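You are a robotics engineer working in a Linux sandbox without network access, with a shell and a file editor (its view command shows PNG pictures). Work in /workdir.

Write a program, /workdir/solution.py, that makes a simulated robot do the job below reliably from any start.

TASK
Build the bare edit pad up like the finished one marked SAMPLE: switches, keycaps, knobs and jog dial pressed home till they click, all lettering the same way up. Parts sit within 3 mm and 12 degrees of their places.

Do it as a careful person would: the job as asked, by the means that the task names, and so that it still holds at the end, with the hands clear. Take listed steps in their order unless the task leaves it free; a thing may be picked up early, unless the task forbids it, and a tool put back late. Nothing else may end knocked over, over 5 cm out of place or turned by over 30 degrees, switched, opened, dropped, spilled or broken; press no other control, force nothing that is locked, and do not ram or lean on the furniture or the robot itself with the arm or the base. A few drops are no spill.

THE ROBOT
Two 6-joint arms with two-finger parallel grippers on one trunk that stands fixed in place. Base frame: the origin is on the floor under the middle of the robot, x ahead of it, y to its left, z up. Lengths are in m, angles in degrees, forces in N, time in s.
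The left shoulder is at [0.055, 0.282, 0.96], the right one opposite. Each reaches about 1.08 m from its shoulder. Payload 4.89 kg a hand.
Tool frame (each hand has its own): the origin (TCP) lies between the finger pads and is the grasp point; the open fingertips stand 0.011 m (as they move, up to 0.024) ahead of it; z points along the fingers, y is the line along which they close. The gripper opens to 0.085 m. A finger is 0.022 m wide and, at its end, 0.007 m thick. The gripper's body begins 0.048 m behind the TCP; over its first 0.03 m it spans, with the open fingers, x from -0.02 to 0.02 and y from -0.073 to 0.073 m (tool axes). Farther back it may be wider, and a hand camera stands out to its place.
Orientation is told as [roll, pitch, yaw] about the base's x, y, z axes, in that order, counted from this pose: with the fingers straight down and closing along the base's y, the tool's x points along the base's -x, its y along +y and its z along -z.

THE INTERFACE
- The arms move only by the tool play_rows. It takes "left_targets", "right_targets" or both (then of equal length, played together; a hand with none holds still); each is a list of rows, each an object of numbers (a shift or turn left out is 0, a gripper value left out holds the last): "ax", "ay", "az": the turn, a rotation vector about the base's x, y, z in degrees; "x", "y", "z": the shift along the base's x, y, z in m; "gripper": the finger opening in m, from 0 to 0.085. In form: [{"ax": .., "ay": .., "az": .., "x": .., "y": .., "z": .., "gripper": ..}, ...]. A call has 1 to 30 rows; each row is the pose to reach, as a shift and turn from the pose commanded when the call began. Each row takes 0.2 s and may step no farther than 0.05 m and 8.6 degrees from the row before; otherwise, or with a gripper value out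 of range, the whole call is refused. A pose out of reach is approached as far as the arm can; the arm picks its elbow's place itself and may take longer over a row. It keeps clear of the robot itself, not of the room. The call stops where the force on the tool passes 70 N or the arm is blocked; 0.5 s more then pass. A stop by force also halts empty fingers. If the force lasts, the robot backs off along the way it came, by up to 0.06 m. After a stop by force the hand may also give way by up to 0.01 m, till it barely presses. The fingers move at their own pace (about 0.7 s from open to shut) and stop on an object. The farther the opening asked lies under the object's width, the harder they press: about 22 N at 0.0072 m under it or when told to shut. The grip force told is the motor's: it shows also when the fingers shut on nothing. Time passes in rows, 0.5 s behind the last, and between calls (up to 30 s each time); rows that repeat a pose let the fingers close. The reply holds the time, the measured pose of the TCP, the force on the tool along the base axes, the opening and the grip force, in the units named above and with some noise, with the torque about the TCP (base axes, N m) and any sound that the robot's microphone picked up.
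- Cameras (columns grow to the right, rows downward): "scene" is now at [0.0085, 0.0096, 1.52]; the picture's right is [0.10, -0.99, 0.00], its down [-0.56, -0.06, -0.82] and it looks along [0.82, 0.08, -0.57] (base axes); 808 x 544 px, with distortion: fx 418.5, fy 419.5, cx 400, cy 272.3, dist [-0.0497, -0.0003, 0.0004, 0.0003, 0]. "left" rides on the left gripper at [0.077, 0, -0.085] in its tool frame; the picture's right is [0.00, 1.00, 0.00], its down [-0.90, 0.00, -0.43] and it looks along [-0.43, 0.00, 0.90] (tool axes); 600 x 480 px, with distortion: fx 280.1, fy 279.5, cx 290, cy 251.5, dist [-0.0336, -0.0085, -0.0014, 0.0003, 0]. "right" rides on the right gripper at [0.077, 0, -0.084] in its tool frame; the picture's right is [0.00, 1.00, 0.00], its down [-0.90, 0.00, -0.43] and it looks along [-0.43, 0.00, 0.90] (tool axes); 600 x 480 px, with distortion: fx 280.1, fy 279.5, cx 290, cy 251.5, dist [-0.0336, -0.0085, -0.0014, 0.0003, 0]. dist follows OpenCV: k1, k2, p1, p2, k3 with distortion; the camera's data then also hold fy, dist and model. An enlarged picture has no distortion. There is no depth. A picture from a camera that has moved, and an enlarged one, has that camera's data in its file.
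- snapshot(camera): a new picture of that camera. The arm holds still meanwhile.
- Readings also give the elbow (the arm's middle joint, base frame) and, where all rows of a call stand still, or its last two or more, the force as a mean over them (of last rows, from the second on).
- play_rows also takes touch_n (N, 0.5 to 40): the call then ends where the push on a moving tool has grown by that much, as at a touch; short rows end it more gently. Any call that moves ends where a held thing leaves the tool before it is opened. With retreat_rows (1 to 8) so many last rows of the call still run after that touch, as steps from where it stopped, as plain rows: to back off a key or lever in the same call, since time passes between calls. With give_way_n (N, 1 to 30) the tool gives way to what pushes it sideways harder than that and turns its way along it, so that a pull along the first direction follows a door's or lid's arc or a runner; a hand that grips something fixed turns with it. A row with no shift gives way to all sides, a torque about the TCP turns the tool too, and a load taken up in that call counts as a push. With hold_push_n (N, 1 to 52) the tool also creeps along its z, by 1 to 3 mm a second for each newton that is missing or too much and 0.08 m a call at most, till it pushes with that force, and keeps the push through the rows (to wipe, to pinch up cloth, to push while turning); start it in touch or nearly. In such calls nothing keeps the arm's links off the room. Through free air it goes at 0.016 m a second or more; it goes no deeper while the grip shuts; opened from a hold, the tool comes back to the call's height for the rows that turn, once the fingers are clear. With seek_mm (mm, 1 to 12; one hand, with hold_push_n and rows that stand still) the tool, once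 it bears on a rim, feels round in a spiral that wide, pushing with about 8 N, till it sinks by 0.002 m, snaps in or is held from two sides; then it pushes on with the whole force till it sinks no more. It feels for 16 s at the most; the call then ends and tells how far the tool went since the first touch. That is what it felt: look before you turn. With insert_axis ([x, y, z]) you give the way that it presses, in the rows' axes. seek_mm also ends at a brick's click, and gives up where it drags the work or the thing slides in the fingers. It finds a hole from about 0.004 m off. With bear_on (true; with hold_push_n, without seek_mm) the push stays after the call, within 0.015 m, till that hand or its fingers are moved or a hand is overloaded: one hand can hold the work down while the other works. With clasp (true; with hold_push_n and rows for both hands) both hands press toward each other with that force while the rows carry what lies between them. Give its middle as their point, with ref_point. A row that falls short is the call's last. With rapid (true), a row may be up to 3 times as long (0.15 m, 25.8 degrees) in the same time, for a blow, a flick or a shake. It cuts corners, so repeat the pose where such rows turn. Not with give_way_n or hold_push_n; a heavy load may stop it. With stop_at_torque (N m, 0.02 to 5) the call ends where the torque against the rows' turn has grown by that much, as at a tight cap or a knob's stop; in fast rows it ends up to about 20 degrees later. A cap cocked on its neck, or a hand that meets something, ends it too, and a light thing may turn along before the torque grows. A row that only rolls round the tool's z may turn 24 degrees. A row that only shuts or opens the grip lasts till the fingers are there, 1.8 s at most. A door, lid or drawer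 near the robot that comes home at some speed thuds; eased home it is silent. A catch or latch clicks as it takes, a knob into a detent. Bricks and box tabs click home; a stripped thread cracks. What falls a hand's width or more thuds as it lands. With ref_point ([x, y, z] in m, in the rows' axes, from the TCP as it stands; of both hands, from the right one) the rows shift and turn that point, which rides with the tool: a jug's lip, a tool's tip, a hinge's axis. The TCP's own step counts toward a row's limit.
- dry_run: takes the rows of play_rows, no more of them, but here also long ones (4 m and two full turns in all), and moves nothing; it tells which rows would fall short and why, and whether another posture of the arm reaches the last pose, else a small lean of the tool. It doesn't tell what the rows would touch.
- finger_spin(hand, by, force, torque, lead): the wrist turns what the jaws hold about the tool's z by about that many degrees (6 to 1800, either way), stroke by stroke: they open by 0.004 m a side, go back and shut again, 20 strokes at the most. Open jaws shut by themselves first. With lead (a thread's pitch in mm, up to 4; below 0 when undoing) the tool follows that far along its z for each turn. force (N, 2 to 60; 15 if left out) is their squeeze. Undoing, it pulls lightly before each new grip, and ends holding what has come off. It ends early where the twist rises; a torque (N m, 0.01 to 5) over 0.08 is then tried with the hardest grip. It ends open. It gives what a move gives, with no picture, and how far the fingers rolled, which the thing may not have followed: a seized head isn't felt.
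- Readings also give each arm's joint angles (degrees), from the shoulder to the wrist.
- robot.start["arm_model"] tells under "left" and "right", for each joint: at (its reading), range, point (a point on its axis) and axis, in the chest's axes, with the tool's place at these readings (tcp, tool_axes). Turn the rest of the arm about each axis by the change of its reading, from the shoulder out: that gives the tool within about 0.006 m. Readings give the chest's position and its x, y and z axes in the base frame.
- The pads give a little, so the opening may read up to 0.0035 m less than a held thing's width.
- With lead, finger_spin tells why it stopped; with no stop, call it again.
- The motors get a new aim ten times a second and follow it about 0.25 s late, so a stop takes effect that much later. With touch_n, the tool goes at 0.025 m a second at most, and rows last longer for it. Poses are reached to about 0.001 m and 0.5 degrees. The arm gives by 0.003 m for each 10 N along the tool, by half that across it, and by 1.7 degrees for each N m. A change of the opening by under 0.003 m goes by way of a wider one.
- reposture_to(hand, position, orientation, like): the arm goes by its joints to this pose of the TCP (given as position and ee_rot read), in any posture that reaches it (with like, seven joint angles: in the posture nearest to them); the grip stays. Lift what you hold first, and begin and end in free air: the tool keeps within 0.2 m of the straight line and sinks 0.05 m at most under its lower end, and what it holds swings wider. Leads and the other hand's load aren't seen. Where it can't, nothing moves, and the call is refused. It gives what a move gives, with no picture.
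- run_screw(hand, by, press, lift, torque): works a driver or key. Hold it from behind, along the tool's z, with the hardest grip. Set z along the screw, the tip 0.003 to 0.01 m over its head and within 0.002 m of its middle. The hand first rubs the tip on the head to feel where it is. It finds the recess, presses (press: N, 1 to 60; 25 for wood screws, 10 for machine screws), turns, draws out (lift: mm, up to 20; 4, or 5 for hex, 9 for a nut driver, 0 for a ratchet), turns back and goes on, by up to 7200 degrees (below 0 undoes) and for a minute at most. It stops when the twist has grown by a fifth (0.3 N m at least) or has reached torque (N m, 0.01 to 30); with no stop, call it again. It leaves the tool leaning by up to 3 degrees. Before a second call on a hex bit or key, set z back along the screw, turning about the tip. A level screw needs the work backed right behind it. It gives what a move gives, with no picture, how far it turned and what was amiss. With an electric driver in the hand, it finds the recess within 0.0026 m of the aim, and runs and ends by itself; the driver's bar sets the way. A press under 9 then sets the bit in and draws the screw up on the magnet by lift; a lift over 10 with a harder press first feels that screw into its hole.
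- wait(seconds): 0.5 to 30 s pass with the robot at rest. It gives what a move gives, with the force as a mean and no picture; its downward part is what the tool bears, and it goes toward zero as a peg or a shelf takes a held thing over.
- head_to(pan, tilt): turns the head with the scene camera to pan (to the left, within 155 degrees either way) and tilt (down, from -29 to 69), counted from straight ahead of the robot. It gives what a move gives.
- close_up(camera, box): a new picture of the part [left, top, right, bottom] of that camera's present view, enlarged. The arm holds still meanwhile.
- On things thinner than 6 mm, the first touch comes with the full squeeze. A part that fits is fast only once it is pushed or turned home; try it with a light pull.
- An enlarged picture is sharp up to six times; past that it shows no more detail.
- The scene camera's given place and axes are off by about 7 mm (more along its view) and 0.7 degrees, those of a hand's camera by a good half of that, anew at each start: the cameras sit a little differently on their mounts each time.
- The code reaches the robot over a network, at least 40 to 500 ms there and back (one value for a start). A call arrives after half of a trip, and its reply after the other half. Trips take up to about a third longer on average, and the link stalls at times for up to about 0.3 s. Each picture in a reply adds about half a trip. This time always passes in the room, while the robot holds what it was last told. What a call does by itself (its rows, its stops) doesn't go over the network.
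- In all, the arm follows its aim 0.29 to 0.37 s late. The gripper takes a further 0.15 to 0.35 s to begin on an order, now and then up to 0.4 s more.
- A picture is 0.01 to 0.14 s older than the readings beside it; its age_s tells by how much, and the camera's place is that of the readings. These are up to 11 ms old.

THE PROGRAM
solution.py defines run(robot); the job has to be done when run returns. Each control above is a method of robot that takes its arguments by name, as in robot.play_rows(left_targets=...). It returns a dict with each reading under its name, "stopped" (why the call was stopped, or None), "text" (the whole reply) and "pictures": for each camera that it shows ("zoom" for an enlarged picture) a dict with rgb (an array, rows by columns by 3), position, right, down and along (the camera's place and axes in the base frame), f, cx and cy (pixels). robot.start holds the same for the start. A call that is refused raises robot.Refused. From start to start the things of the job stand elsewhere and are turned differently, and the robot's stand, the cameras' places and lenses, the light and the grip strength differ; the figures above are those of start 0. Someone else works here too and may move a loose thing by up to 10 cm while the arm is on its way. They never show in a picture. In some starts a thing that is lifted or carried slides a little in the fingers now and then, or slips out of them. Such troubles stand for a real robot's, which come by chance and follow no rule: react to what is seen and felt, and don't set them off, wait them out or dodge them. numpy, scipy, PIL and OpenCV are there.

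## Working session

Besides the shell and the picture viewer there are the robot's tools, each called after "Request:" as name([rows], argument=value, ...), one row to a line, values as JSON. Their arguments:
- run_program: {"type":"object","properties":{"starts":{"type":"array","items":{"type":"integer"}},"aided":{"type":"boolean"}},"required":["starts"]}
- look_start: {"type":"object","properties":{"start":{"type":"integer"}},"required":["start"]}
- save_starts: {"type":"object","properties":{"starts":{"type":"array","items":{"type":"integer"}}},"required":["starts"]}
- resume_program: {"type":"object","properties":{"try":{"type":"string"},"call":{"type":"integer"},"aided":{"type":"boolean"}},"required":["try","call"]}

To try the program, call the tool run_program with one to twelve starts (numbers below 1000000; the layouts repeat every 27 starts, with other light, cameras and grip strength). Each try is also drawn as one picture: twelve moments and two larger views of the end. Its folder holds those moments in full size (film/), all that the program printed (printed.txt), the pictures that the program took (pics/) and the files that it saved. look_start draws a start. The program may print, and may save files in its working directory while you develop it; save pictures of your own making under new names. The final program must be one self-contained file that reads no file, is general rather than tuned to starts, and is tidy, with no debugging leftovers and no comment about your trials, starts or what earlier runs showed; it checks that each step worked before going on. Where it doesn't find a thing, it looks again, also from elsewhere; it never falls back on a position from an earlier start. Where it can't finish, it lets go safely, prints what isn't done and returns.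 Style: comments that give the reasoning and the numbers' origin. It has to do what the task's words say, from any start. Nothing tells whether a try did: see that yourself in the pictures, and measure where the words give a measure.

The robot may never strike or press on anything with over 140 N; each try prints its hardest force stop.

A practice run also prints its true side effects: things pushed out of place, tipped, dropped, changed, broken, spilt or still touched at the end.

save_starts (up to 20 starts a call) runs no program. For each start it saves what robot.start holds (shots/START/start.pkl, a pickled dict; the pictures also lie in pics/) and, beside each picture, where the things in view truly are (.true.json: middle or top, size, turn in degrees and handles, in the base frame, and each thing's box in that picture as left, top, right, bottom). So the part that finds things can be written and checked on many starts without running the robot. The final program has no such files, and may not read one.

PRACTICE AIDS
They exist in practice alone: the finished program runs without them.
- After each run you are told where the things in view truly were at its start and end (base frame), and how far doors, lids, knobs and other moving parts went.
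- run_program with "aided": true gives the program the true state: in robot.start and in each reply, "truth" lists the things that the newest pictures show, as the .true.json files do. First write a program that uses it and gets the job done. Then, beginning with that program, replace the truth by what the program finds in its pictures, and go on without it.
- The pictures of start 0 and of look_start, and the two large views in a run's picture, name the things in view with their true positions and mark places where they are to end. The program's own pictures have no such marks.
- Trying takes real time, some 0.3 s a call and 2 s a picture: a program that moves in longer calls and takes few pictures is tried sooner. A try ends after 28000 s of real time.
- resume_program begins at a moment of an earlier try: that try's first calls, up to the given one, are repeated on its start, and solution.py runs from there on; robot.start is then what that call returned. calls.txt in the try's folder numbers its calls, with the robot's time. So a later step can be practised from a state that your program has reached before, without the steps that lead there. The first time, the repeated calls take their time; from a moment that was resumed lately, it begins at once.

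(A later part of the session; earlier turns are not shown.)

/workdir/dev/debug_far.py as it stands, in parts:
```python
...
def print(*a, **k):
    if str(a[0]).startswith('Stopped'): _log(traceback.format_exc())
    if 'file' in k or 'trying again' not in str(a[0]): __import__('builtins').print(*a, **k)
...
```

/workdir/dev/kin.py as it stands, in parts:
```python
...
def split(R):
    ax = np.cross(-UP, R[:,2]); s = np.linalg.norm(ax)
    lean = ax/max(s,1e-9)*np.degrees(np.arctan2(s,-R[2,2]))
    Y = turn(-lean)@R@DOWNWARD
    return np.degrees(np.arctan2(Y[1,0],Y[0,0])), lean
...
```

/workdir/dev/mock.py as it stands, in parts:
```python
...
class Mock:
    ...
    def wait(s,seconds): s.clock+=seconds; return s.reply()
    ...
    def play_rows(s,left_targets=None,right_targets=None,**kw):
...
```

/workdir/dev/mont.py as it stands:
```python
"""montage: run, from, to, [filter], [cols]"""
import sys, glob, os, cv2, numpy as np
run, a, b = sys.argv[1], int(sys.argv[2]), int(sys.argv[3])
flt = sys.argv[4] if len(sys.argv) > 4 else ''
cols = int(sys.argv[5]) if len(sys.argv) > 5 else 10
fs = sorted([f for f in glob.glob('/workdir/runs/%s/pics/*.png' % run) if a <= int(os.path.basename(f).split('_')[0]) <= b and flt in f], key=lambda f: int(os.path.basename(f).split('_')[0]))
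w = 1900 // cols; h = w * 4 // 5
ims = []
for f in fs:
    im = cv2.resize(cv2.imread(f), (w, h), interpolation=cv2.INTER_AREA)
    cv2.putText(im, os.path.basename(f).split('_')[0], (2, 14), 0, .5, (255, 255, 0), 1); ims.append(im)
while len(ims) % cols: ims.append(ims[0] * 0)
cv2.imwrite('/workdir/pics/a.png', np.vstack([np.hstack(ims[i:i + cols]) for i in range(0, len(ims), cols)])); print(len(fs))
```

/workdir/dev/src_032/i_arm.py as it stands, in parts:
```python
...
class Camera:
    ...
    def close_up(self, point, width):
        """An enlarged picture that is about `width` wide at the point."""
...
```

View /workdir/runs/032_start164/film.png

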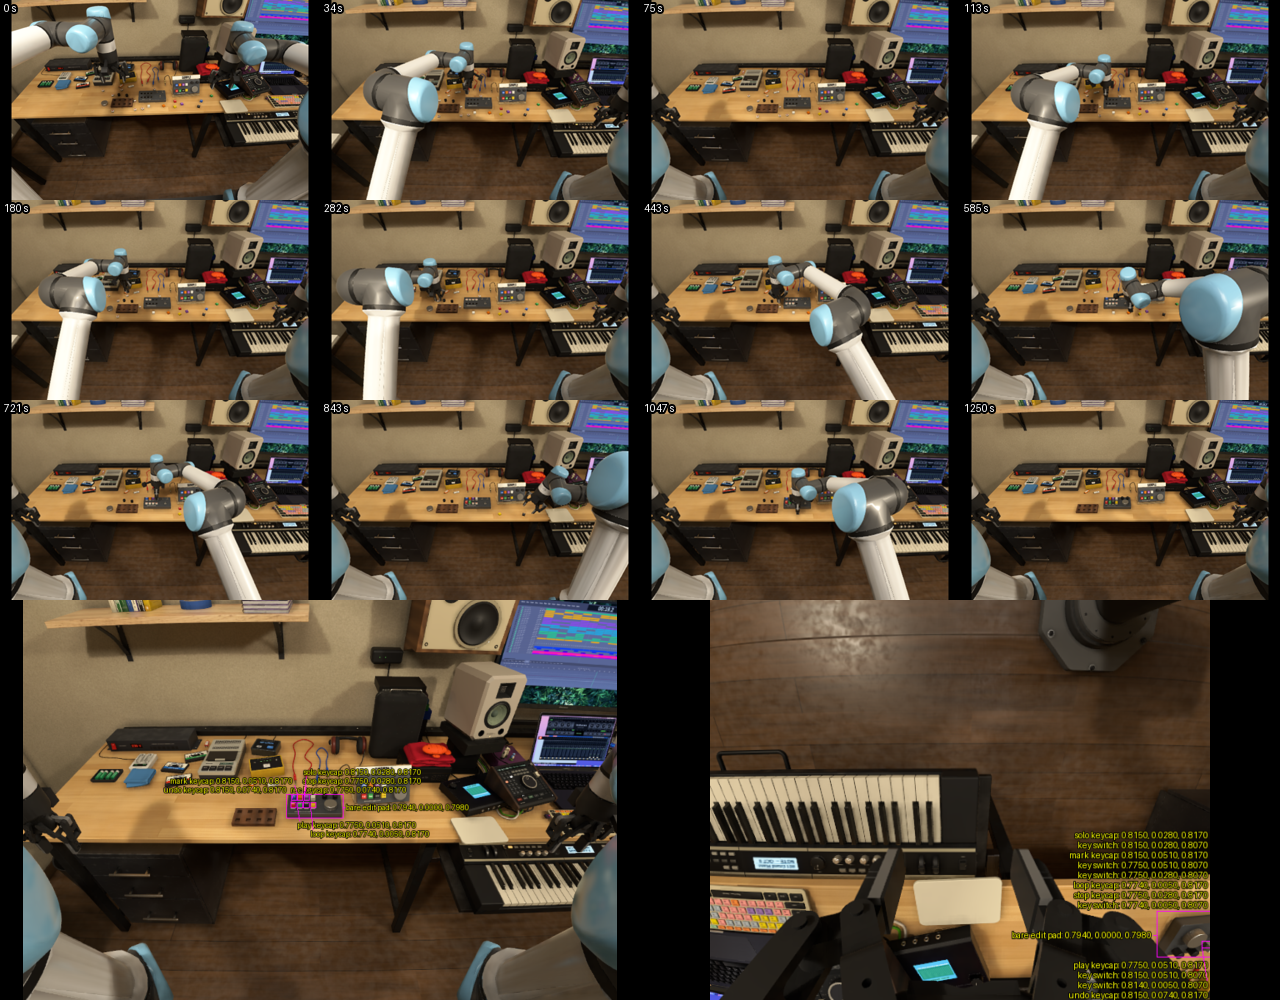

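```bash
cd /workdir && cat > dev/tcalls.py <<'E'
import sys
L=[l.split() for l in open(f'/workdir/runs/{sys.argv[1]}/calls.txt')]
prev=0; out=''
for i,(n,t,_,name,*r) in enumerate(L):
    t=float(t); d=t-prev; prev=t
    if int(sys.argv[2])<=int(n)<=int(sys.argv[3]):
        out+={'play_rows':'%.1f '%d,'wait':'','snapshot':'S ','close_up':'C(%s) '%n,'head_to':'H '}[name]
print(out)
E
python dev/tcalls.py 032_start164 54 890
```

```text
C(54) 4.4 S C(58) 2.9 S C(62) 5.4 C(65) 1.7 1.0 1.0 0.9 1.4 1.0 1.6 1.0 3.0 S 2.7 0.9 1.0 1.0 C(82) 1.2 1.0 2.2 1.4 1.0 C(89) 2.2 S C(93) 2.6 S C(97) 6.2 C(100) 1.6 1.0 1.4 1.6 1.0 3.0 S 2.6 1.0 1.0 C(113) 1.1 2.3 1.4 1.2 C(119) 2.3 S C(123) 2.2 S C(127) 7.4 C(130) 1.9 1.4 1.6 0.9 3.5 S 2.8 0.9 1.0 1.0 C(143) 1.2 1.0 1.0 1.0 2.1 1.6 1.0 C(152) 2.2 S C(156) 2.5 S C(160) 2.8 S C(164) 7.4 C(167) 1.6 1.0 1.0 1.0 1.4 1.0 1.0 1.7 1.1 6.4 S 2.9 1.0 0.9 C(184) 1.3 2.1 1.4 1.0 C(190) 2.3 S C(194) 2.8 S C(198) 6.9 C(201) 1.6 1.0 1.0 1.4 1.0 1.6 1.0 4.0 S 2.6 1.1 C(215) 1.2 2.2 1.6 0.9 C(221) 3.5 S C(225) 2.9 S C(229) 7.4 C(232) 1.7 0.9 1.4 1.6 1.0 5.8 S 2.8 1.0 C(244) 1.2 1.0 2.3 1.5 1.0 C(251) 2.5 S C(255) 2.9 S C(259) 2.4 S C(263) 7.7 4.8 C(267) 1.7 1.0 1.3 1.0 1.0 1.6 1.0 2.6 S 2.7 0.9 C(281) 1.3 2.2 1.6 1.0 C(287) 3.3 S C(291) 2.4 S C(295) 8.4 S C(299) 3.5 S C(303) 6.2 S C(307) 3.2 S C(311) 6.0 C(314) 2.0 1.0 1.0 1.0 1.8 5.6 1.1 1.9 S C(325) 1.8 S C(329) 9.8 C(332) 1.7 0.9 1.4 1.0 1.0 1.6 0.9 5.1 2.2 1.6 1.0 1.7 S C(347) 2.4 S C(351) 5.1 C(354) 1.7 1.0 1.3 1.0 1.8 1.0 2.6 S 2.8 0.9 C(367) 1.3 1.0 1.0 1.0 2.1 1.4 1.0 C(376) 2.8 S C(380) 2.4 S C(384) 3.1 C(387) 1.8 1.0 1.2 1.0 1.6 1.0 7.0 3.1 S 2.8 1.0 C(401) 1.3 2.1 1.4 1.0 C(407) 2.3 S C(411) 1.8 S C(415) 3.5 C(418) 1.8 1.0 0.9 1.2 1.6 1.0 4.9 S 2.8 1.0 C(431) 1.3 2.1 1.6 0.9 C(437) 2.3 S C(441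) 1.8 S C(445) 7.0 C(448) 1.9 1.2 1.0 1.6 1.0 5.5 S 3.1 1.9 1.1 1.0 C(462) 1.4 1.0 1.0 2.2 1.5 1.0 C(470) 2.9 S C(474) 1.6 S C(478) 9.8 S C(482) 1.7 S C(486) 6.2 C(489) 1.8 1.0 1.2 1.0 1.6 1.0 3.4 S 3.2 1.0 C(502) 1.4 1.0 0.9 1.0 2.2 1.6 1.0 C(511) 3.5 S C(515) 2.7 S C(519) 6.4 C(522) 1.8 1.3 1.8 1.0 3.4 S 2.9 1.0 1.0 C(534) 1.4 2.1 1.6 1.0 C(540) 4.0 S C(544) 1.8 S C(548) 5.3 C(551) 1.8 1.0 1.2 1.0 1.0 1.0 1.8 1.0 6.8 3.8 S 2.8 1.0 C(567) 1.3 2.2 1.4 1.0 C(573) 3.9 S C(577) 2.2 S C(581) 3.5 S C(585) 1.8 S C(589) 5.5 S C(593) 1.8 S C(597) 8.1 C(600) 1.8 1.0 1.2 1.0 1.0 0.9 1.2 1.6 6.8 S 2.9 1.0 1.0 C(616) 1.2 1.9 2.2 1.6 1.0 1.9 S C(625) 2.7 S C(629) 10.4 S C(633) 3.2 S C(637) 2.2 S C(641) 3.7 S C(645) 1.8 S C(649) 5.9 S C(653) 1.9 S C(657) 8.0 C(660) 1.8 1.0 1.3 1.6 0.9 6.9 S 3.1 1.0 1.0 C(673) 1.4 2.2 1.6 1.0 C(679) 2.1 S C(683) 2.6 S C(687) 3.8 C(690) 1.8 1.4 1.6 1.0 4.2 S 3.2 1.0 0.9 C(702) 1.1 2.1 2.2 2.0 1.0 1.8 S C(711) 2.7 S C(715) 12.0 S C(719) 2.6 S C(723) 3.2 C(726) 1.8 1.0 1.0 0.9 1.3 1.6 1.0 2.0 S 3.1 1.0 0.9 1.0 C(742) 1.4 2.2 1.7 1.1 C(748) 3.9 S C(752) 2.2 S C(756) 7.9 3.8 C(760) 1.6 1.0 1.0 1.0 1.5 1.6 1.0 4.2 S 2.5 1.0 C(774) 1.4 2.5 1.4 1.0 C(780) 2.1 S C(784) 1.5 S C(788) 2.1 S C(792) 3.7 C(795) 1.6 1.0 1.0 1.4 1.0 1.0 1.0 1.6 1.0 5.4 S 2.7 1.0 C(811) 1.4 3.2 1.5 1.2 C(817) 2.8 S C(821) 1.7 S C(825) 3.0 C(828) 1.7 0.9 1.0 1.4 1.0 1.0 1.0 2.2 1.0 6.8 S 2.6 1.0 1.0 1.0 C(846) 1.4 2.6 1.6 1.0 C(852) 1.4 S 2.2 C(858) 1.4 C(861) 2.1 C(864) 1.2 C(867) 2.3 C(870) 2.1 C(873) 1.2 C(876) 1.3 C(879) 1.5 C(882) 1.2 C(885) 1.7 C(888) 1.2 4.2 
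```

```bash
cd /workdir && cp solution.py dev/final_032.py && cat > solution.py <<'E'
def run(robot):
    print(robot.start["stopped"])
    print(robot.start["text"][:1100])
E
ls runs/032_start164/pics | sort -n | awk -F_ '$1>605 && $1<650' | tr '\n' ' '; python dev/mont.py 032_start164 605 650 "" 6
```

```text
616_right.json 616_right.png 620_zoom.json 620_zoom.png 626_zoom.json 626_zoom.png 629_right.json 629_right.png 630_zoom.json 630_zoom.png 633_right.json 633_right.png 634_zoom.json 634_zoom.png 637_right.json 637_right.png 638_zoom.json 638_zoom.png 641_right.json 641_right.png 642_zoom.json 642_zoom.png 645_right.json 645_right.png 646_zoom.json 646_zoom.png 649_right.json 649_right.png 15
```

Request:
resume_program(try="032_start164", call=607)

```text
start 164: the program ran to its end; ended at 861 s after 0 calls; force stops 1, the hardest at 70 N; side effects: pad cap2 is still touched; picture: runs/033_start164/film.png
truly, at the start (base frame, m): bare edit pad middle [0.795, 0.0, 0.798], turned -90.0 degrees; key switch middle [0.756, 0.119, 0.788], turned 13.0 degrees; rec keycap middle [0.746, -0.157, 0.786], turned -84.0 degrees; key switch middle [0.685, 0.066, 0.787], turned -51.0 degrees; play keycap middle [0.792, -0.429, 0.786], turned 119.0 degrees; key switch middle [0.679, 0.113, 0.787], turned 7.0 degrees; stop keycap middle [0.69, -0.31, 0.786], turned 156.0 degrees; key switch middle [0.67, 0.257, 0.787], turned -91.0 degrees; loop keycap middle [0.695, -0.149, 0.786], turned -147.0 degrees; key switch middle [0.878, -0.018, 0.787], turned -56.0 degrees; undo keycap middle [0.741, -0.341, 0.786], turned 57.0 degrees; key switch middle [0.881, 0.366, 0.787], turned -37.0 degrees; mark keycap middle [0.706, -0.075, 0.786],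 turned 120.0 degrees; key switch middle [0.884, 0.226, 0.787], turned 43.0 degrees; solo keycap middle [0.719, -0.2, 0.786], turned -77.0 degrees; key switch middle [0.825, 0.283, 0.787], turned -3.0 degrees
truly, at the end (base frame, m): bare edit pad middle [0.795, 0.0, 0.798], turned -90.0 degrees; key switch middle [0.775, 0.005, 0.807], turned 179.0 degrees; rec keycap middle [0.775, 0.074, 0.817], turned -91.0 degrees; key switch middle [0.815, 0.074, 0.807], turned -91.0 degrees; play keycap middle [0.775, 0.051, 0.817], turned -91.0 degrees; key switch middle [0.815, 0.051, 0.807], turned 89.0 degrees; stop keycap middle [0.69, -0.31, 0.786], turned 155.0 degrees; key switch middle [0.815, 0.005, 0.807], turned 180.0 degrees; loop keycap middle [0.695, -0.149, 0.786], turned -147.0 degrees; key switch middle [0.775, 0.028, 0.807], turned -1.0 degrees; undo keycap middle [0.815, 0.074, 0.817], turned -91.0 degrees; key switch middle [0.775, 0.051, 0.807], turned -90.0 degrees; mark keycap middle [0.815, 0.051, 0.817], turned -91.0 degrees; key switch middle [0.815, 0.028, 0.807], turned 0.0 degrees; solo keycap middle [0.815, 0.028, 0.817], turned -90.0 degrees; key switch middle [0.775, 0.074, 0.807], turned -1.0 degrees
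stopped in row 1 (right hand): the force on the tool passed its limit at 70 N (the readings are from after the stop); the commanded pose is now the measured one
clock: 860.8
left_position: [0.4218, 0.5606, 1.0187]
left_ee_rot: [0.1, -0.2, -0.1]
left_force: [0.0, 0.8, 0.7]
left_mean force: [0.07, -0.02, 0.28]
left_moment: [0.0, 0.02, 0.0]
left_finger_gap: 0.0594
left_finger_force: 0.1
left_joint angles: [-41.5, -15.5, 0.0, 121.7, 106.4, 89.9, -41.6]
left_elbow: [-0.0189, 0.3384, 1.3709]
right_position: [0.6901, -0.31, 0.8065]
right_ee_rot: [0.1, 0.3, -25.1]
right_force: [-0.9, 1.1, 3.3]
right_mean force: [-1.15, 0.25, 3.43]
right_moment: [-0.04, 0.03, 0.0]
right_finger_gap: 0.0178
right_finger_force: 19.5
right_joint angles: [-2.2, 33.8, 0.0, 98.5, 132.2, 89.8, 22.8]
right_elbow: [0.298, -0.4198, 1.3096]
right joints allow a turn about the tool's z of: [150.0, -190.0]
chest position: [0.0, 0.0, 0.96]
chest axes: [[1.0, 0.0, 0.0], [0.0, 1.0, 0.0], [0.0, 0.0, 1.0]]
head pan, tilt: [0.1, 41.1]
stops so far: 1, the hardest at 70 N
stopped in row 1 (right hand): the force on the tool passed its limit at 70 N (the readings are from after the stop); the commanded pose is now the measured one
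```

View /workdir/pics/a.png

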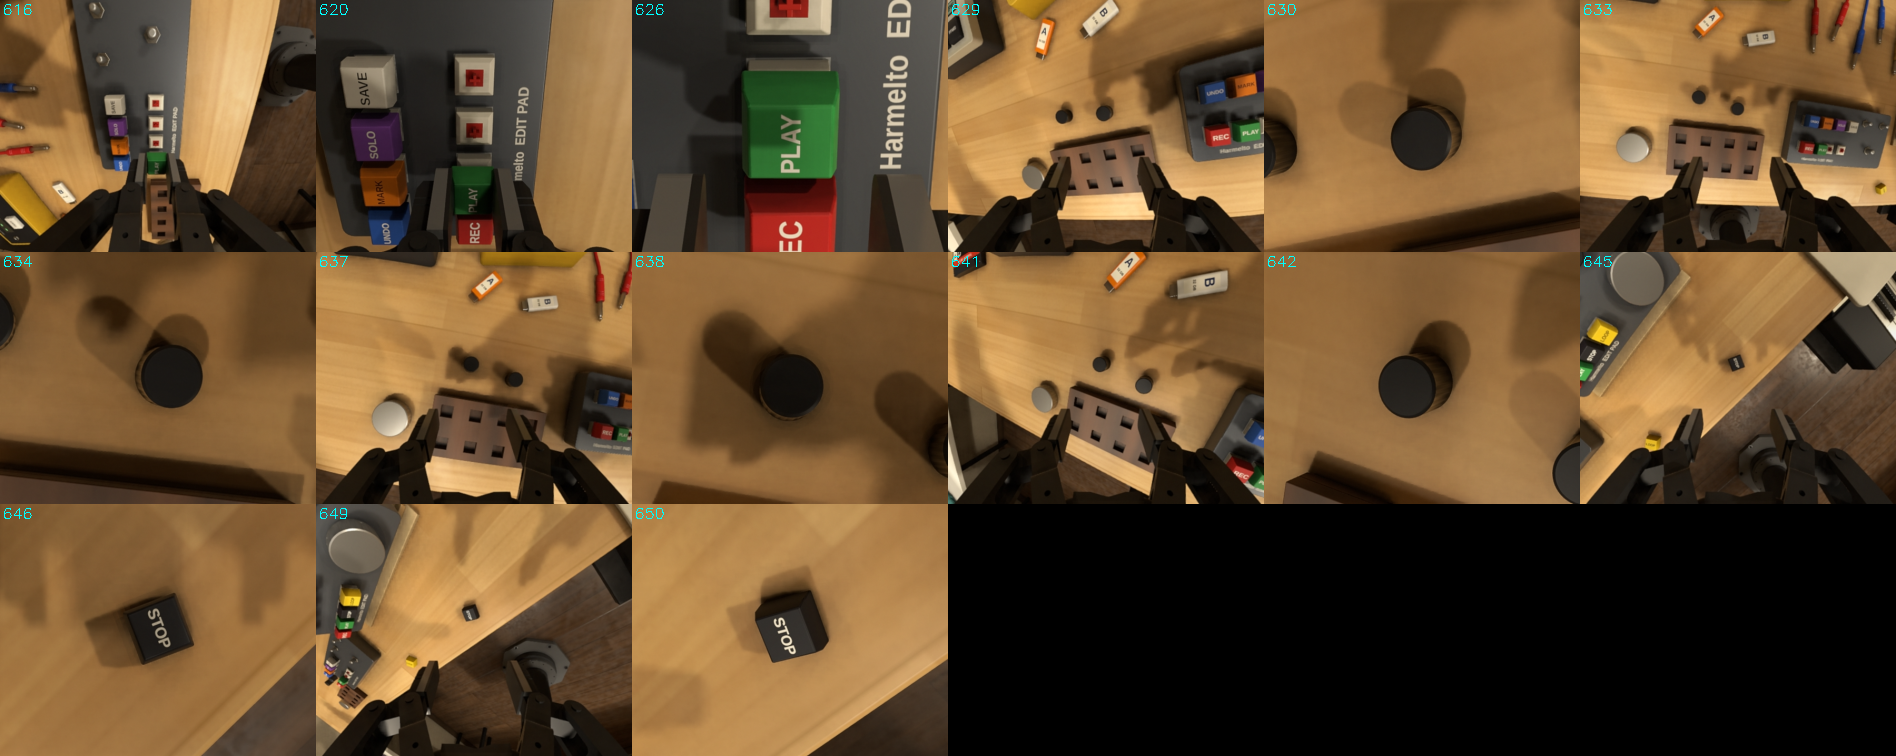

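```bash
cd /workdir && cat > solution.py <<'E'
def show(r, tag):
    print(tag, r["right_position"], r["right_ee_rot"], r["right_force"], r.get("right_mean force"), r["right_moment"], r["right_finger_gap"], r["right_finger_force"], (r["stopped"] or "")[:80])
def run(robot):
    show(robot.start, "start")
    show(robot.wait(seconds=1), "wait")
    robot.close_up(camera="right", box=[220, 290, 360, 402])
    show(robot.play_rows(right_targets=[{"gripper": 0}] * 2), "shut")
    robot.close_up(camera="right", box=[220, 290, 360, 402])
E
```

```text
(no output)
```

Request:
resume_program(try="032_start164", call=606)

```text
start 164: the program ran to its end; ended at 863 s after 4 calls; force stops 0; side effects: pad cap2 is still touched; picture: runs/034_start164/film.png
truly, at the start (base frame, m): bare edit pad middle [0.795, 0.0, 0.798], turned -90.0 degrees; key switch middle [0.756, 0.119, 0.788], turned 13.0 degrees; rec keycap middle [0.746, -0.157, 0.786], turned -84.0 degrees; key switch middle [0.685, 0.066, 0.787], turned -51.0 degrees; play keycap middle [0.792, -0.429, 0.786], turned 119.0 degrees; key switch middle [0.679, 0.113, 0.787], turned 7.0 degrees; stop keycap middle [0.69, -0.31, 0.786], turned 156.0 degrees; key switch middle [0.67, 0.257, 0.787], turned -91.0 degrees; loop keycap middle [0.695, -0.149, 0.786], turned -147.0 degrees; key switch middle [0.878, -0.018, 0.787], turned -56.0 degrees; undo keycap middle [0.741, -0.341, 0.786], turned 57.0 degrees; key switch middle [0.881, 0.366, 0.787], turned -37.0 degrees; mark keycap middle [0.706, -0.075, 0.786], turned 120.0 degrees; key switch middle [0.884, 0.226, 0.787], turned 43.0 degrees; solo keycap middle [0.719, -0.2, 0.786], turned -77.0 degrees; key switch middle [0.825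, 0.283, 0.787], turned -3.0 degrees
truly, at the end (base frame, m): bare edit pad middle [0.795, 0.0, 0.798], turned -90.0 degrees; key switch middle [0.775, 0.005, 0.807], turned 179.0 degrees; rec keycap middle [0.775, 0.074, 0.817], turned -91.0 degrees; key switch middle [0.815, 0.074, 0.807], turned -91.0 degrees; play keycap middle [0.775, 0.051, 0.817], turned -91.0 degrees; key switch middle [0.815, 0.051, 0.807], turned 89.0 degrees; stop keycap middle [0.69, -0.31, 0.786], turned 155.0 degrees; key switch middle [0.815, 0.005, 0.807], turned 180.0 degrees; loop keycap middle [0.695, -0.149, 0.786], turned -147.0 degrees; key switch middle [0.775, 0.028, 0.807], turned -1.0 degrees; undo keycap middle [0.815, 0.074, 0.817], turned -91.0 degrees; key switch middle [0.775, 0.051, 0.807], turned -90.0 degrees; mark keycap middle [0.815, 0.051, 0.817], turned -91.0 degrees; key switch middle [0.815, 0.028, 0.807], turned 0.0 degrees; solo keycap middle [0.815, 0.028, 0.817], turned -90.0 degrees; key switch middle [0.775, 0.074, 0.807], turned -1.0 degrees
start [0.6902, -0.31, 0.8057] [0.1, 0.3, -25.1] [0.6, 0.0, -0.9] None [0.01, 0.03, -0.01] 0.0248 0.0 
wait [0.6901, -0.31, 0.8057] [0.1, 0.3, -25.1] [-0.2, 0.1, 0.2] [-0.2, -0.17, 0.22] [-0.01, -0.02, -0.02] 0.0248 0.0 
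shut [0.6901, -0.31, 0.8058] [0.1, 0.3, -25.1] [0.0, -0.2, -0.8] [-0.11, 0.01, 0.31] [0.01, -0.02, 0.03] 0.0179 20.2
```

```bash
cd /workdir && cp dev/final_032.py solution.py && cmp solution.py runs/032_start164/solution.py && echo same; python dev/tcalls.py 032_start166 54 560; python dev/mont.py 032_start166 55 520 zoom 12
```

```text
same
C(54) 5.0 S C(58) 3.0 S C(62) 7.1 C(65) 1.8 1.1 1.5 2.0 2.3 1.1 1.1 1.5 S C(76) 3.6 S C(80) 8.7 C(83) 1.8 1.2 1.1 1.1 1.5 1.1 2.0 2.1 1.1 1.2 1.6 S C(97) 1.9 S C(101) 7.7 C(104) 1.9 1.1 1.5 2.0 1.1 2.2 2.4 1.7 1.1 2.8 S C(117) 2.0 S C(121) 4.5 C(124) 1.9 1.1 1.1 1.5 1.1 1.2 1.1 1.9 2.2 1.1 1.1 2.0 S C(139) 2.0 S C(143) 6.6 C(146) 1.9 1.1 1.5 1.8 1.1 3.2 S 3.1 1.1 1.4 C(159) 1.4 1.1 2.4 1.7 1.1 C(166) 2.5 S C(170) 2.6 S C(174) 5.7 C(177) 1.8 1.2 1.1 1.1 1.5 1.1 1.8 1.2 3.7 S 2.8 1.1 C(192) 1.4 2.4 1.9 1.2 C(198) 2.1 S C(202) 2.8 S C(206) 2.0 S C(210) 7.1 C(213) 1.9 1.1 1.1 1.6 1.1 1.9 2.1 1.2 1.1 1.9 S C(226) 3.7 S C(230) 4.0 C(233) 1.8 1.2 1.5 1.1 1.1 1.2 1.7 1.1 3.6 S 2.8 1.1 C(248) 1.4 2.7 1.8 1.1 C(254) 2.4 S C(258) 2.2 S C(262) 8.0 C(265) 1.9 1.1 1.5 1.8 1.1 2.1 S 3.0 C(276) 1.4 1.1 1.1 1.2 2.4 1.7 1.1 C(285) 2.9 S C(289) 3.4 S C(293) 9.1 C(296) 2.0 1.1 1.5 1.2 1.1 1.9 1.1 5.6 S 2.9 1.1 1.1 1.2 C(312) 1.4 2.4 1.7 1.2 C(318) 1.9 S C(322) 3.0 S C(326) 6.5 C(329) 1.9 1.0 1.2 1.1 1.5 1.1 1.1 1.2 1.7 1.3 2.4 S 2.9 C(345) 1.4 1.1 1.1 1.2 2.4 1.7 1.1 C(354) 4.2 S C(358) 2.9 S C(362) 7.4 C(365) 1.9 1.2 1.5 1.1 1.9 1.3 6.0 S 2.9 1.1 C(378) 1.5 1.1 1.1 1.1 2.7 2.0 1.1 C(387) 2.8 S C(391) 2.8 S C(395) 3.0 S C(399) 5.9 C(402) 1.9 1.1 1.6 1.1 1.1 1.1 2.2 1.1 2.7 S 3.1 1.1 1.1 C(418) 1.5 1.1 2.6 2.0 1.1 C(425) 4.3 3.9 S C(430) 3.1 S C(434) 6.4 3.4 1.1 1.1 1.1 C(441) 2.0 1.1 1.5 1.1 1.1 1.2 1.9 1.2 7.0 2.3 2.2 1.1 1.7 S C(457) 2.7 S C(461) 4.8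 4.3 C(465) 1.3 3.0 S C(470) 4.7 4.0 S C(475) 5.2 S C(479) 2.7 S C(483) 9.7 S C(487) 2.4 S C(491) 12.0 S C(495) 7.3 2.5 S C(500) 11.4 S C(504) 4.0 S C(508) 11.6 H S C(512) C(513) C(514) C(515) C(516) C(517) 4.3 S C(521) 1.8 S C(525) 3.6 S C(529) 8.6 1.3 C(533) 2.0 1.1 1.2 1.4 1.1 1.1 1.1 1.8 1.1 2.2 2.4 1.6 1.2 1.8 S C(550) 2.4 S C(554) 5.1 4.4 C(558) 2.0 1.2 
70
```

View /workdir/pics/a.png

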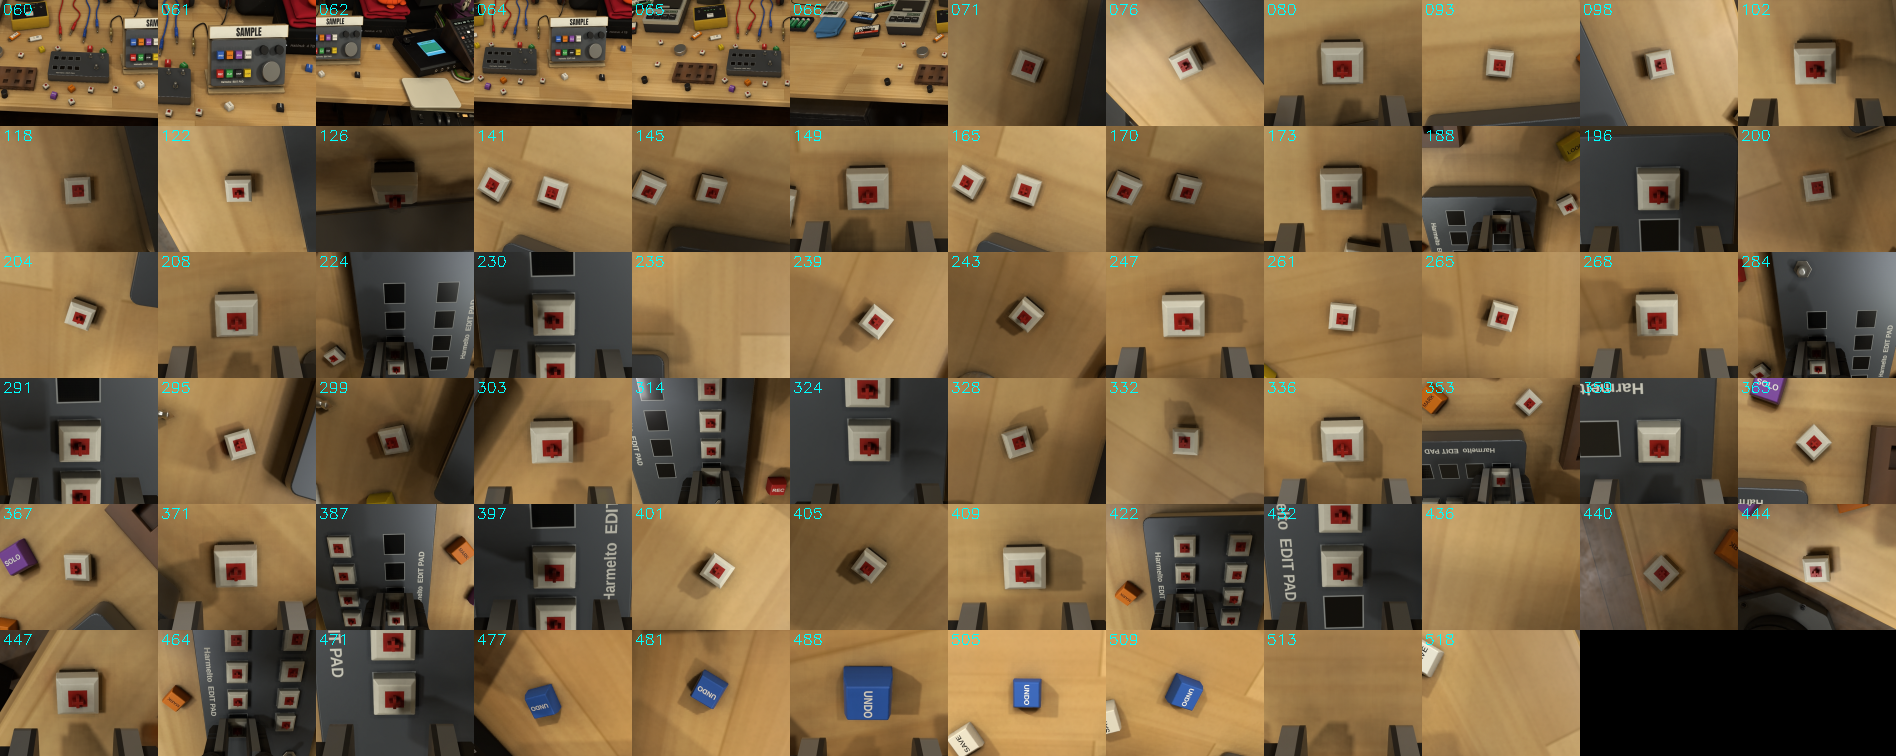

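```bash
cd /workdir && cat src/bb_kit.py && cat > solution.py <<'E'
def show(r, tag):
    for s in ("left", "right"):
        if r[s + "_position"][2] < 0.9:
            print(tag, s, r["clock"], r[s + "_position"], r[s + "_ee_rot"], r[s + "_force"], r[s + "_finger_gap"], r[s + "_finger_force"], (r["stopped"] or "")[:80])
            return s
def run(robot):
    s = show(robot.start, "start")
    show(robot.play_rows(**{s + "_targets": [{"gripper": 0}] * 2}), "shut")
    robot.close_up(camera=s, box=[220, 270, 360, 382])
    show(robot.wait(seconds=1), "wait")
    show(robot.play_rows(**{s + "_targets": [{"z": 0.03}]}), "up")
    show(robot.wait(seconds=1), "wait")
    robot.close_up(camera=s, box=[220, 270, 360, 382])
E
```

```text
# ----------------------------------------------------------------------------
# The kit. Its sizes were measured in calibrated close-ups. A part's origin is
# the middle of its foot. The pad's is the middle of its top, with x along the
# lettering and y up it.
# ----------------------------------------------------------------------------

@dataclass(eq=False)
class Kind:
    name: str
    shape: Shape
    looks: list          # the share of each colour in its picture, for each way it may lie
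    width: float         # between the fingers
    flank: tuple         # half length, foot and top (mm) of the side that a finger holds
    grip_step: int       # it can be gripped every so many degrees round its axis
    symmetry: int        # it is the same after this turn
    tipped: tuple        # the tilts at which it can lie, from its outline
    settling: float      # let go at this tilt, about half its tipping angle, it ends upright
    easy_lean: float     # a lean of the hand that still holds it well for pressing
    home: float          # its foot's height over the pad's top when it is home
    stroke: float        # from there up to where it is clear of its socket or shaft
    lettering: np.ndarray = None  # a keycap's top, as the sample shows it
    bore: Shape = None            # the mouth of the hole in a round part's foot


SWITCH = Kind("switch",
              body("black", [(5.8, 0), (6.8, 1.2), (6.8, 5.35)], soft=[0])      # base
              + body("white", [(7.8, 5.35), (7.8, 9.9), (6.0, 11.6)])           # housing
              + body("red", [(3.5, 11.6)])                                      # slider
              + body("red", [(1.6, 11.6), (1.6, 14.8)], soft=[0, 1], blunt=2),  # stem
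              looks=[{"white": 0.55, "red": 0.15}, {"white": 0.25, "black": 0.5}],
              width=15.6 * MM, flank=(7.8, 5.35, 9.9), grip_step=90, symmetry=90,
              tipped=(90, 77, 141), settling=22, easy_lean=8, home=-5.2 * MM, stroke=5.2 * MM)


def round_part(name, colour, radius, height, bore, settling):
    """Sizes in mm; the top has a small chamfer."""
    wall, mouth = height - 0.9, body("black", [(bore, 0)], ROUND)
    shape = body(colour, [(radius, 0), (radius, wall), (radius - 0.95, height)], ROUND) + mouth
    return Kind(name, shape, looks=[{colour: 0.9}], width=2 * radius * MM, flank=(4.5, 0, wall),
                grip_step=15, symmetry=15, tipped=(90, 180), settling=settling, easy_lean=15,
                home=1.6 * MM, stroke=10 * MM, bore=mouth)


KNOB = round_part("knob", "black", 9.45, 16.5, bore=3.05, settling=24)
DIAL = round_part("jog dial", "grey", 21.95, 15.3, bore=4.05, settling=35)


def keycap(colour, lettering=None):
    shape = body(colour, [(8.8, 0), (8.8, 5.4), (7.57, 11.3)], soft=[1])
    return Kind(colour + " keycap", shape, looks=[{colour: 0.8}], width=17.8 * MM,
                flank=(8.8, 0, 5.4), grip_step=90, symmetry=360, tipped=(92, 105, 180),
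                settling=32, easy_lean=10, home=6.6 * MM, stroke=3 * MM, lettering=lettering)


def shaft(radius, nut):
    return (body("grey", [(nut, 0), (nut, 1.7)], 6, soft=[0], blunt=0.5)
            + body("grey", [(radius, 0), (radius, 11.6)], ROUND, soft=[0, 1], blunt=2))


PAD_HEIGHT = 24.4 * MM
CASE = body("black", [(49.6, -24.4), (49.6, -0.3)], soft=[0], longer=44.9, pitch=4, blunt=8)
SOCKET = body("black", [(7.5, 0)], pitch=3)
SOCKETS = np.array([[-74 + 23 * i, y, 0] for y in (20, -20) for i in range(4)]) * MM
SHAFTS = np.array([[36, 29, 0], [74, 29, 0], [55, -17, 0]]) * MM
# The sample's stand and sign, in the sample's frame. The stand has the desk's
# colour, so that pictures alone would take it for free desk.
STAND = body("grey", [(72, -45), (72, 4)], longer=31).at(Y * 12 * MM)


@dataclass(eq=False)
class Seat:
    kind: Kind
    place: np.ndarray     # on the pad's top
    bare: Shape = None    # what shows there while the part is missing
    under: object = None  # the seat that has to be filled first
    done: bool = False

    @property
    def foot(self):
        return self.place + UP * self.kind.home

    @property
    def middle(self):
        return self.foot + self.kind.shape.middle


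def seats_for(keycaps, done=False):
    """The pad's seats in the order of the task: switches, keycaps, knobs, dial."""
    switches = [Seat(SWITCH, place, SOCKET, done=done) for place in SOCKETS]
    return (switches
            + [Seat(kind, s.place, under=s, done=done) for kind, s in zip(keycaps, switches)]
            + [Seat(KNOB, place, shaft(3, 6.45), done=done) for place in SHAFTS[:2]]
            + [Seat(DIAL, SHAFTS[2], shaft(4, 7.4), done=done)])


def pad_shape(seats):
    """The pad as far as it is built up."""
    return sum([s.kind.shape.at(s.foot) if s.done else s.bare.at(s.place)
                for s in seats if s.done or s.bare], CASE)
```

Request:
resume_program(try="032_start166", call=68)

```text
start 166: the program ran to its end; ended at 116 s after 6 calls; force stops 0; side effects: pad switch0 is still touched; picture: runs/035_start166/film.png
truly, at the start (base frame, m): bare edit pad middle [0.845, 0.05, 0.798], turned -90.0 degrees; key switch middle [0.763, 0.01, 0.787], turned 78.0 degrees; rec keycap middle [0.935, 0.018, 0.786], turned 0.0 degrees; key switch middle [0.928, 0.127, 0.787], turned 33.0 degrees; play keycap middle [0.925, -0.027, 0.786], turned -137.0 degrees; key switch middle [0.718, 0.065, 0.787], turned 32.0 degrees; stop keycap middle [0.796, -0.27, 0.786], turned 174.0 degrees; key switch middle [0.937, 0.418, 0.787], turned -150.0 degrees; loop keycap middle [0.924, 0.181, 0.786], turned 33.0 degrees; key switch middle [0.769, 0.147, 0.787], turned 138.0 degrees; undo keycap middle [0.936, -0.371, 0.786], turned -16.0 degrees; key switch middle [0.828, 0.398, 0.787], turned 88.0 degrees; mark keycap middle [0.766, 0.068, 0.786], turned 133.0 degrees; key switch middle [0.892, 0.247, 0.787], turned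 -105.0 degrees; solo keycap middle [0.738, 0.119, 0.786], turned 75.0 degrees; key switch middle [0.769, -0.065, 0.787], turned 168.0 degrees
truly, at the end (base frame, m): bare edit pad middle [0.845, 0.05, 0.798], turned -90.0 degrees; key switch middle [0.762, 0.009, 0.814], turned 79.0 degrees; key switch middle [0.928, 0.127, 0.787], turned 33.0 degrees; key switch middle [0.718, 0.065, 0.787], turned 32.0 degrees; stop keycap middle [0.796, -0.27, 0.786], turned 174.0 degrees; key switch middle [0.937, 0.418, 0.787], turned -150.0 degrees; loop keycap middle [0.924, 0.181, 0.786], turned 33.0 degrees; key switch middle [0.769, 0.147, 0.787], turned 138.0 degrees; undo keycap middle [0.936, -0.371, 0.786], turned -16.0 degrees; key switch middle [0.828, 0.398, 0.787], turned 88.0 degrees; mark keycap middle [0.766, 0.068, 0.786], turned 133.0 degrees; key switch middle [0.892, 0.247, 0.787], turned -105.0 degrees; solo keycap middle [0.738, 0.119, 0.786], turned 75.0 degrees; key switch middle [0.769, -0.065, 0.787], turned 168.0 degrees; save keycap middle [0.792, -0.142, 0.786], turned -147.0 degrees; small pad knob middle [0.733, 0.268, 0.788], turned 169.0 degrees
start left 108.6 [0.7629, 0.0085, 0.8119] [-0.1, 0.2, -13.4] [0.3, -0.2, 0.0] 0.0225 0.1 
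shut left 110.6 [0.7632, 0.0083, 0.8159] [-0.1, -0.1, -13.4] [-0.7, 0.5, 7.2] 0.0046 35.0 
wait left 112.7 [0.7633, 0.0082, 0.8159] [-0.1, -0.1, -13.4] [-1.2, -0.1, 6.5] 0.0046 34.7 
up left 113.8 [0.7622, 0.0093, 0.8429] [-0.1, 0.0, -13.4] [-0.2, 0.3, -0.9] 0.0038 35.4 
wait left 115.6 [0.7624, 0.0093, 0.8429] [-0.1, 0.0, -13.4] [-0.2, 0.0, -0.7] 0.0038 35.0
```

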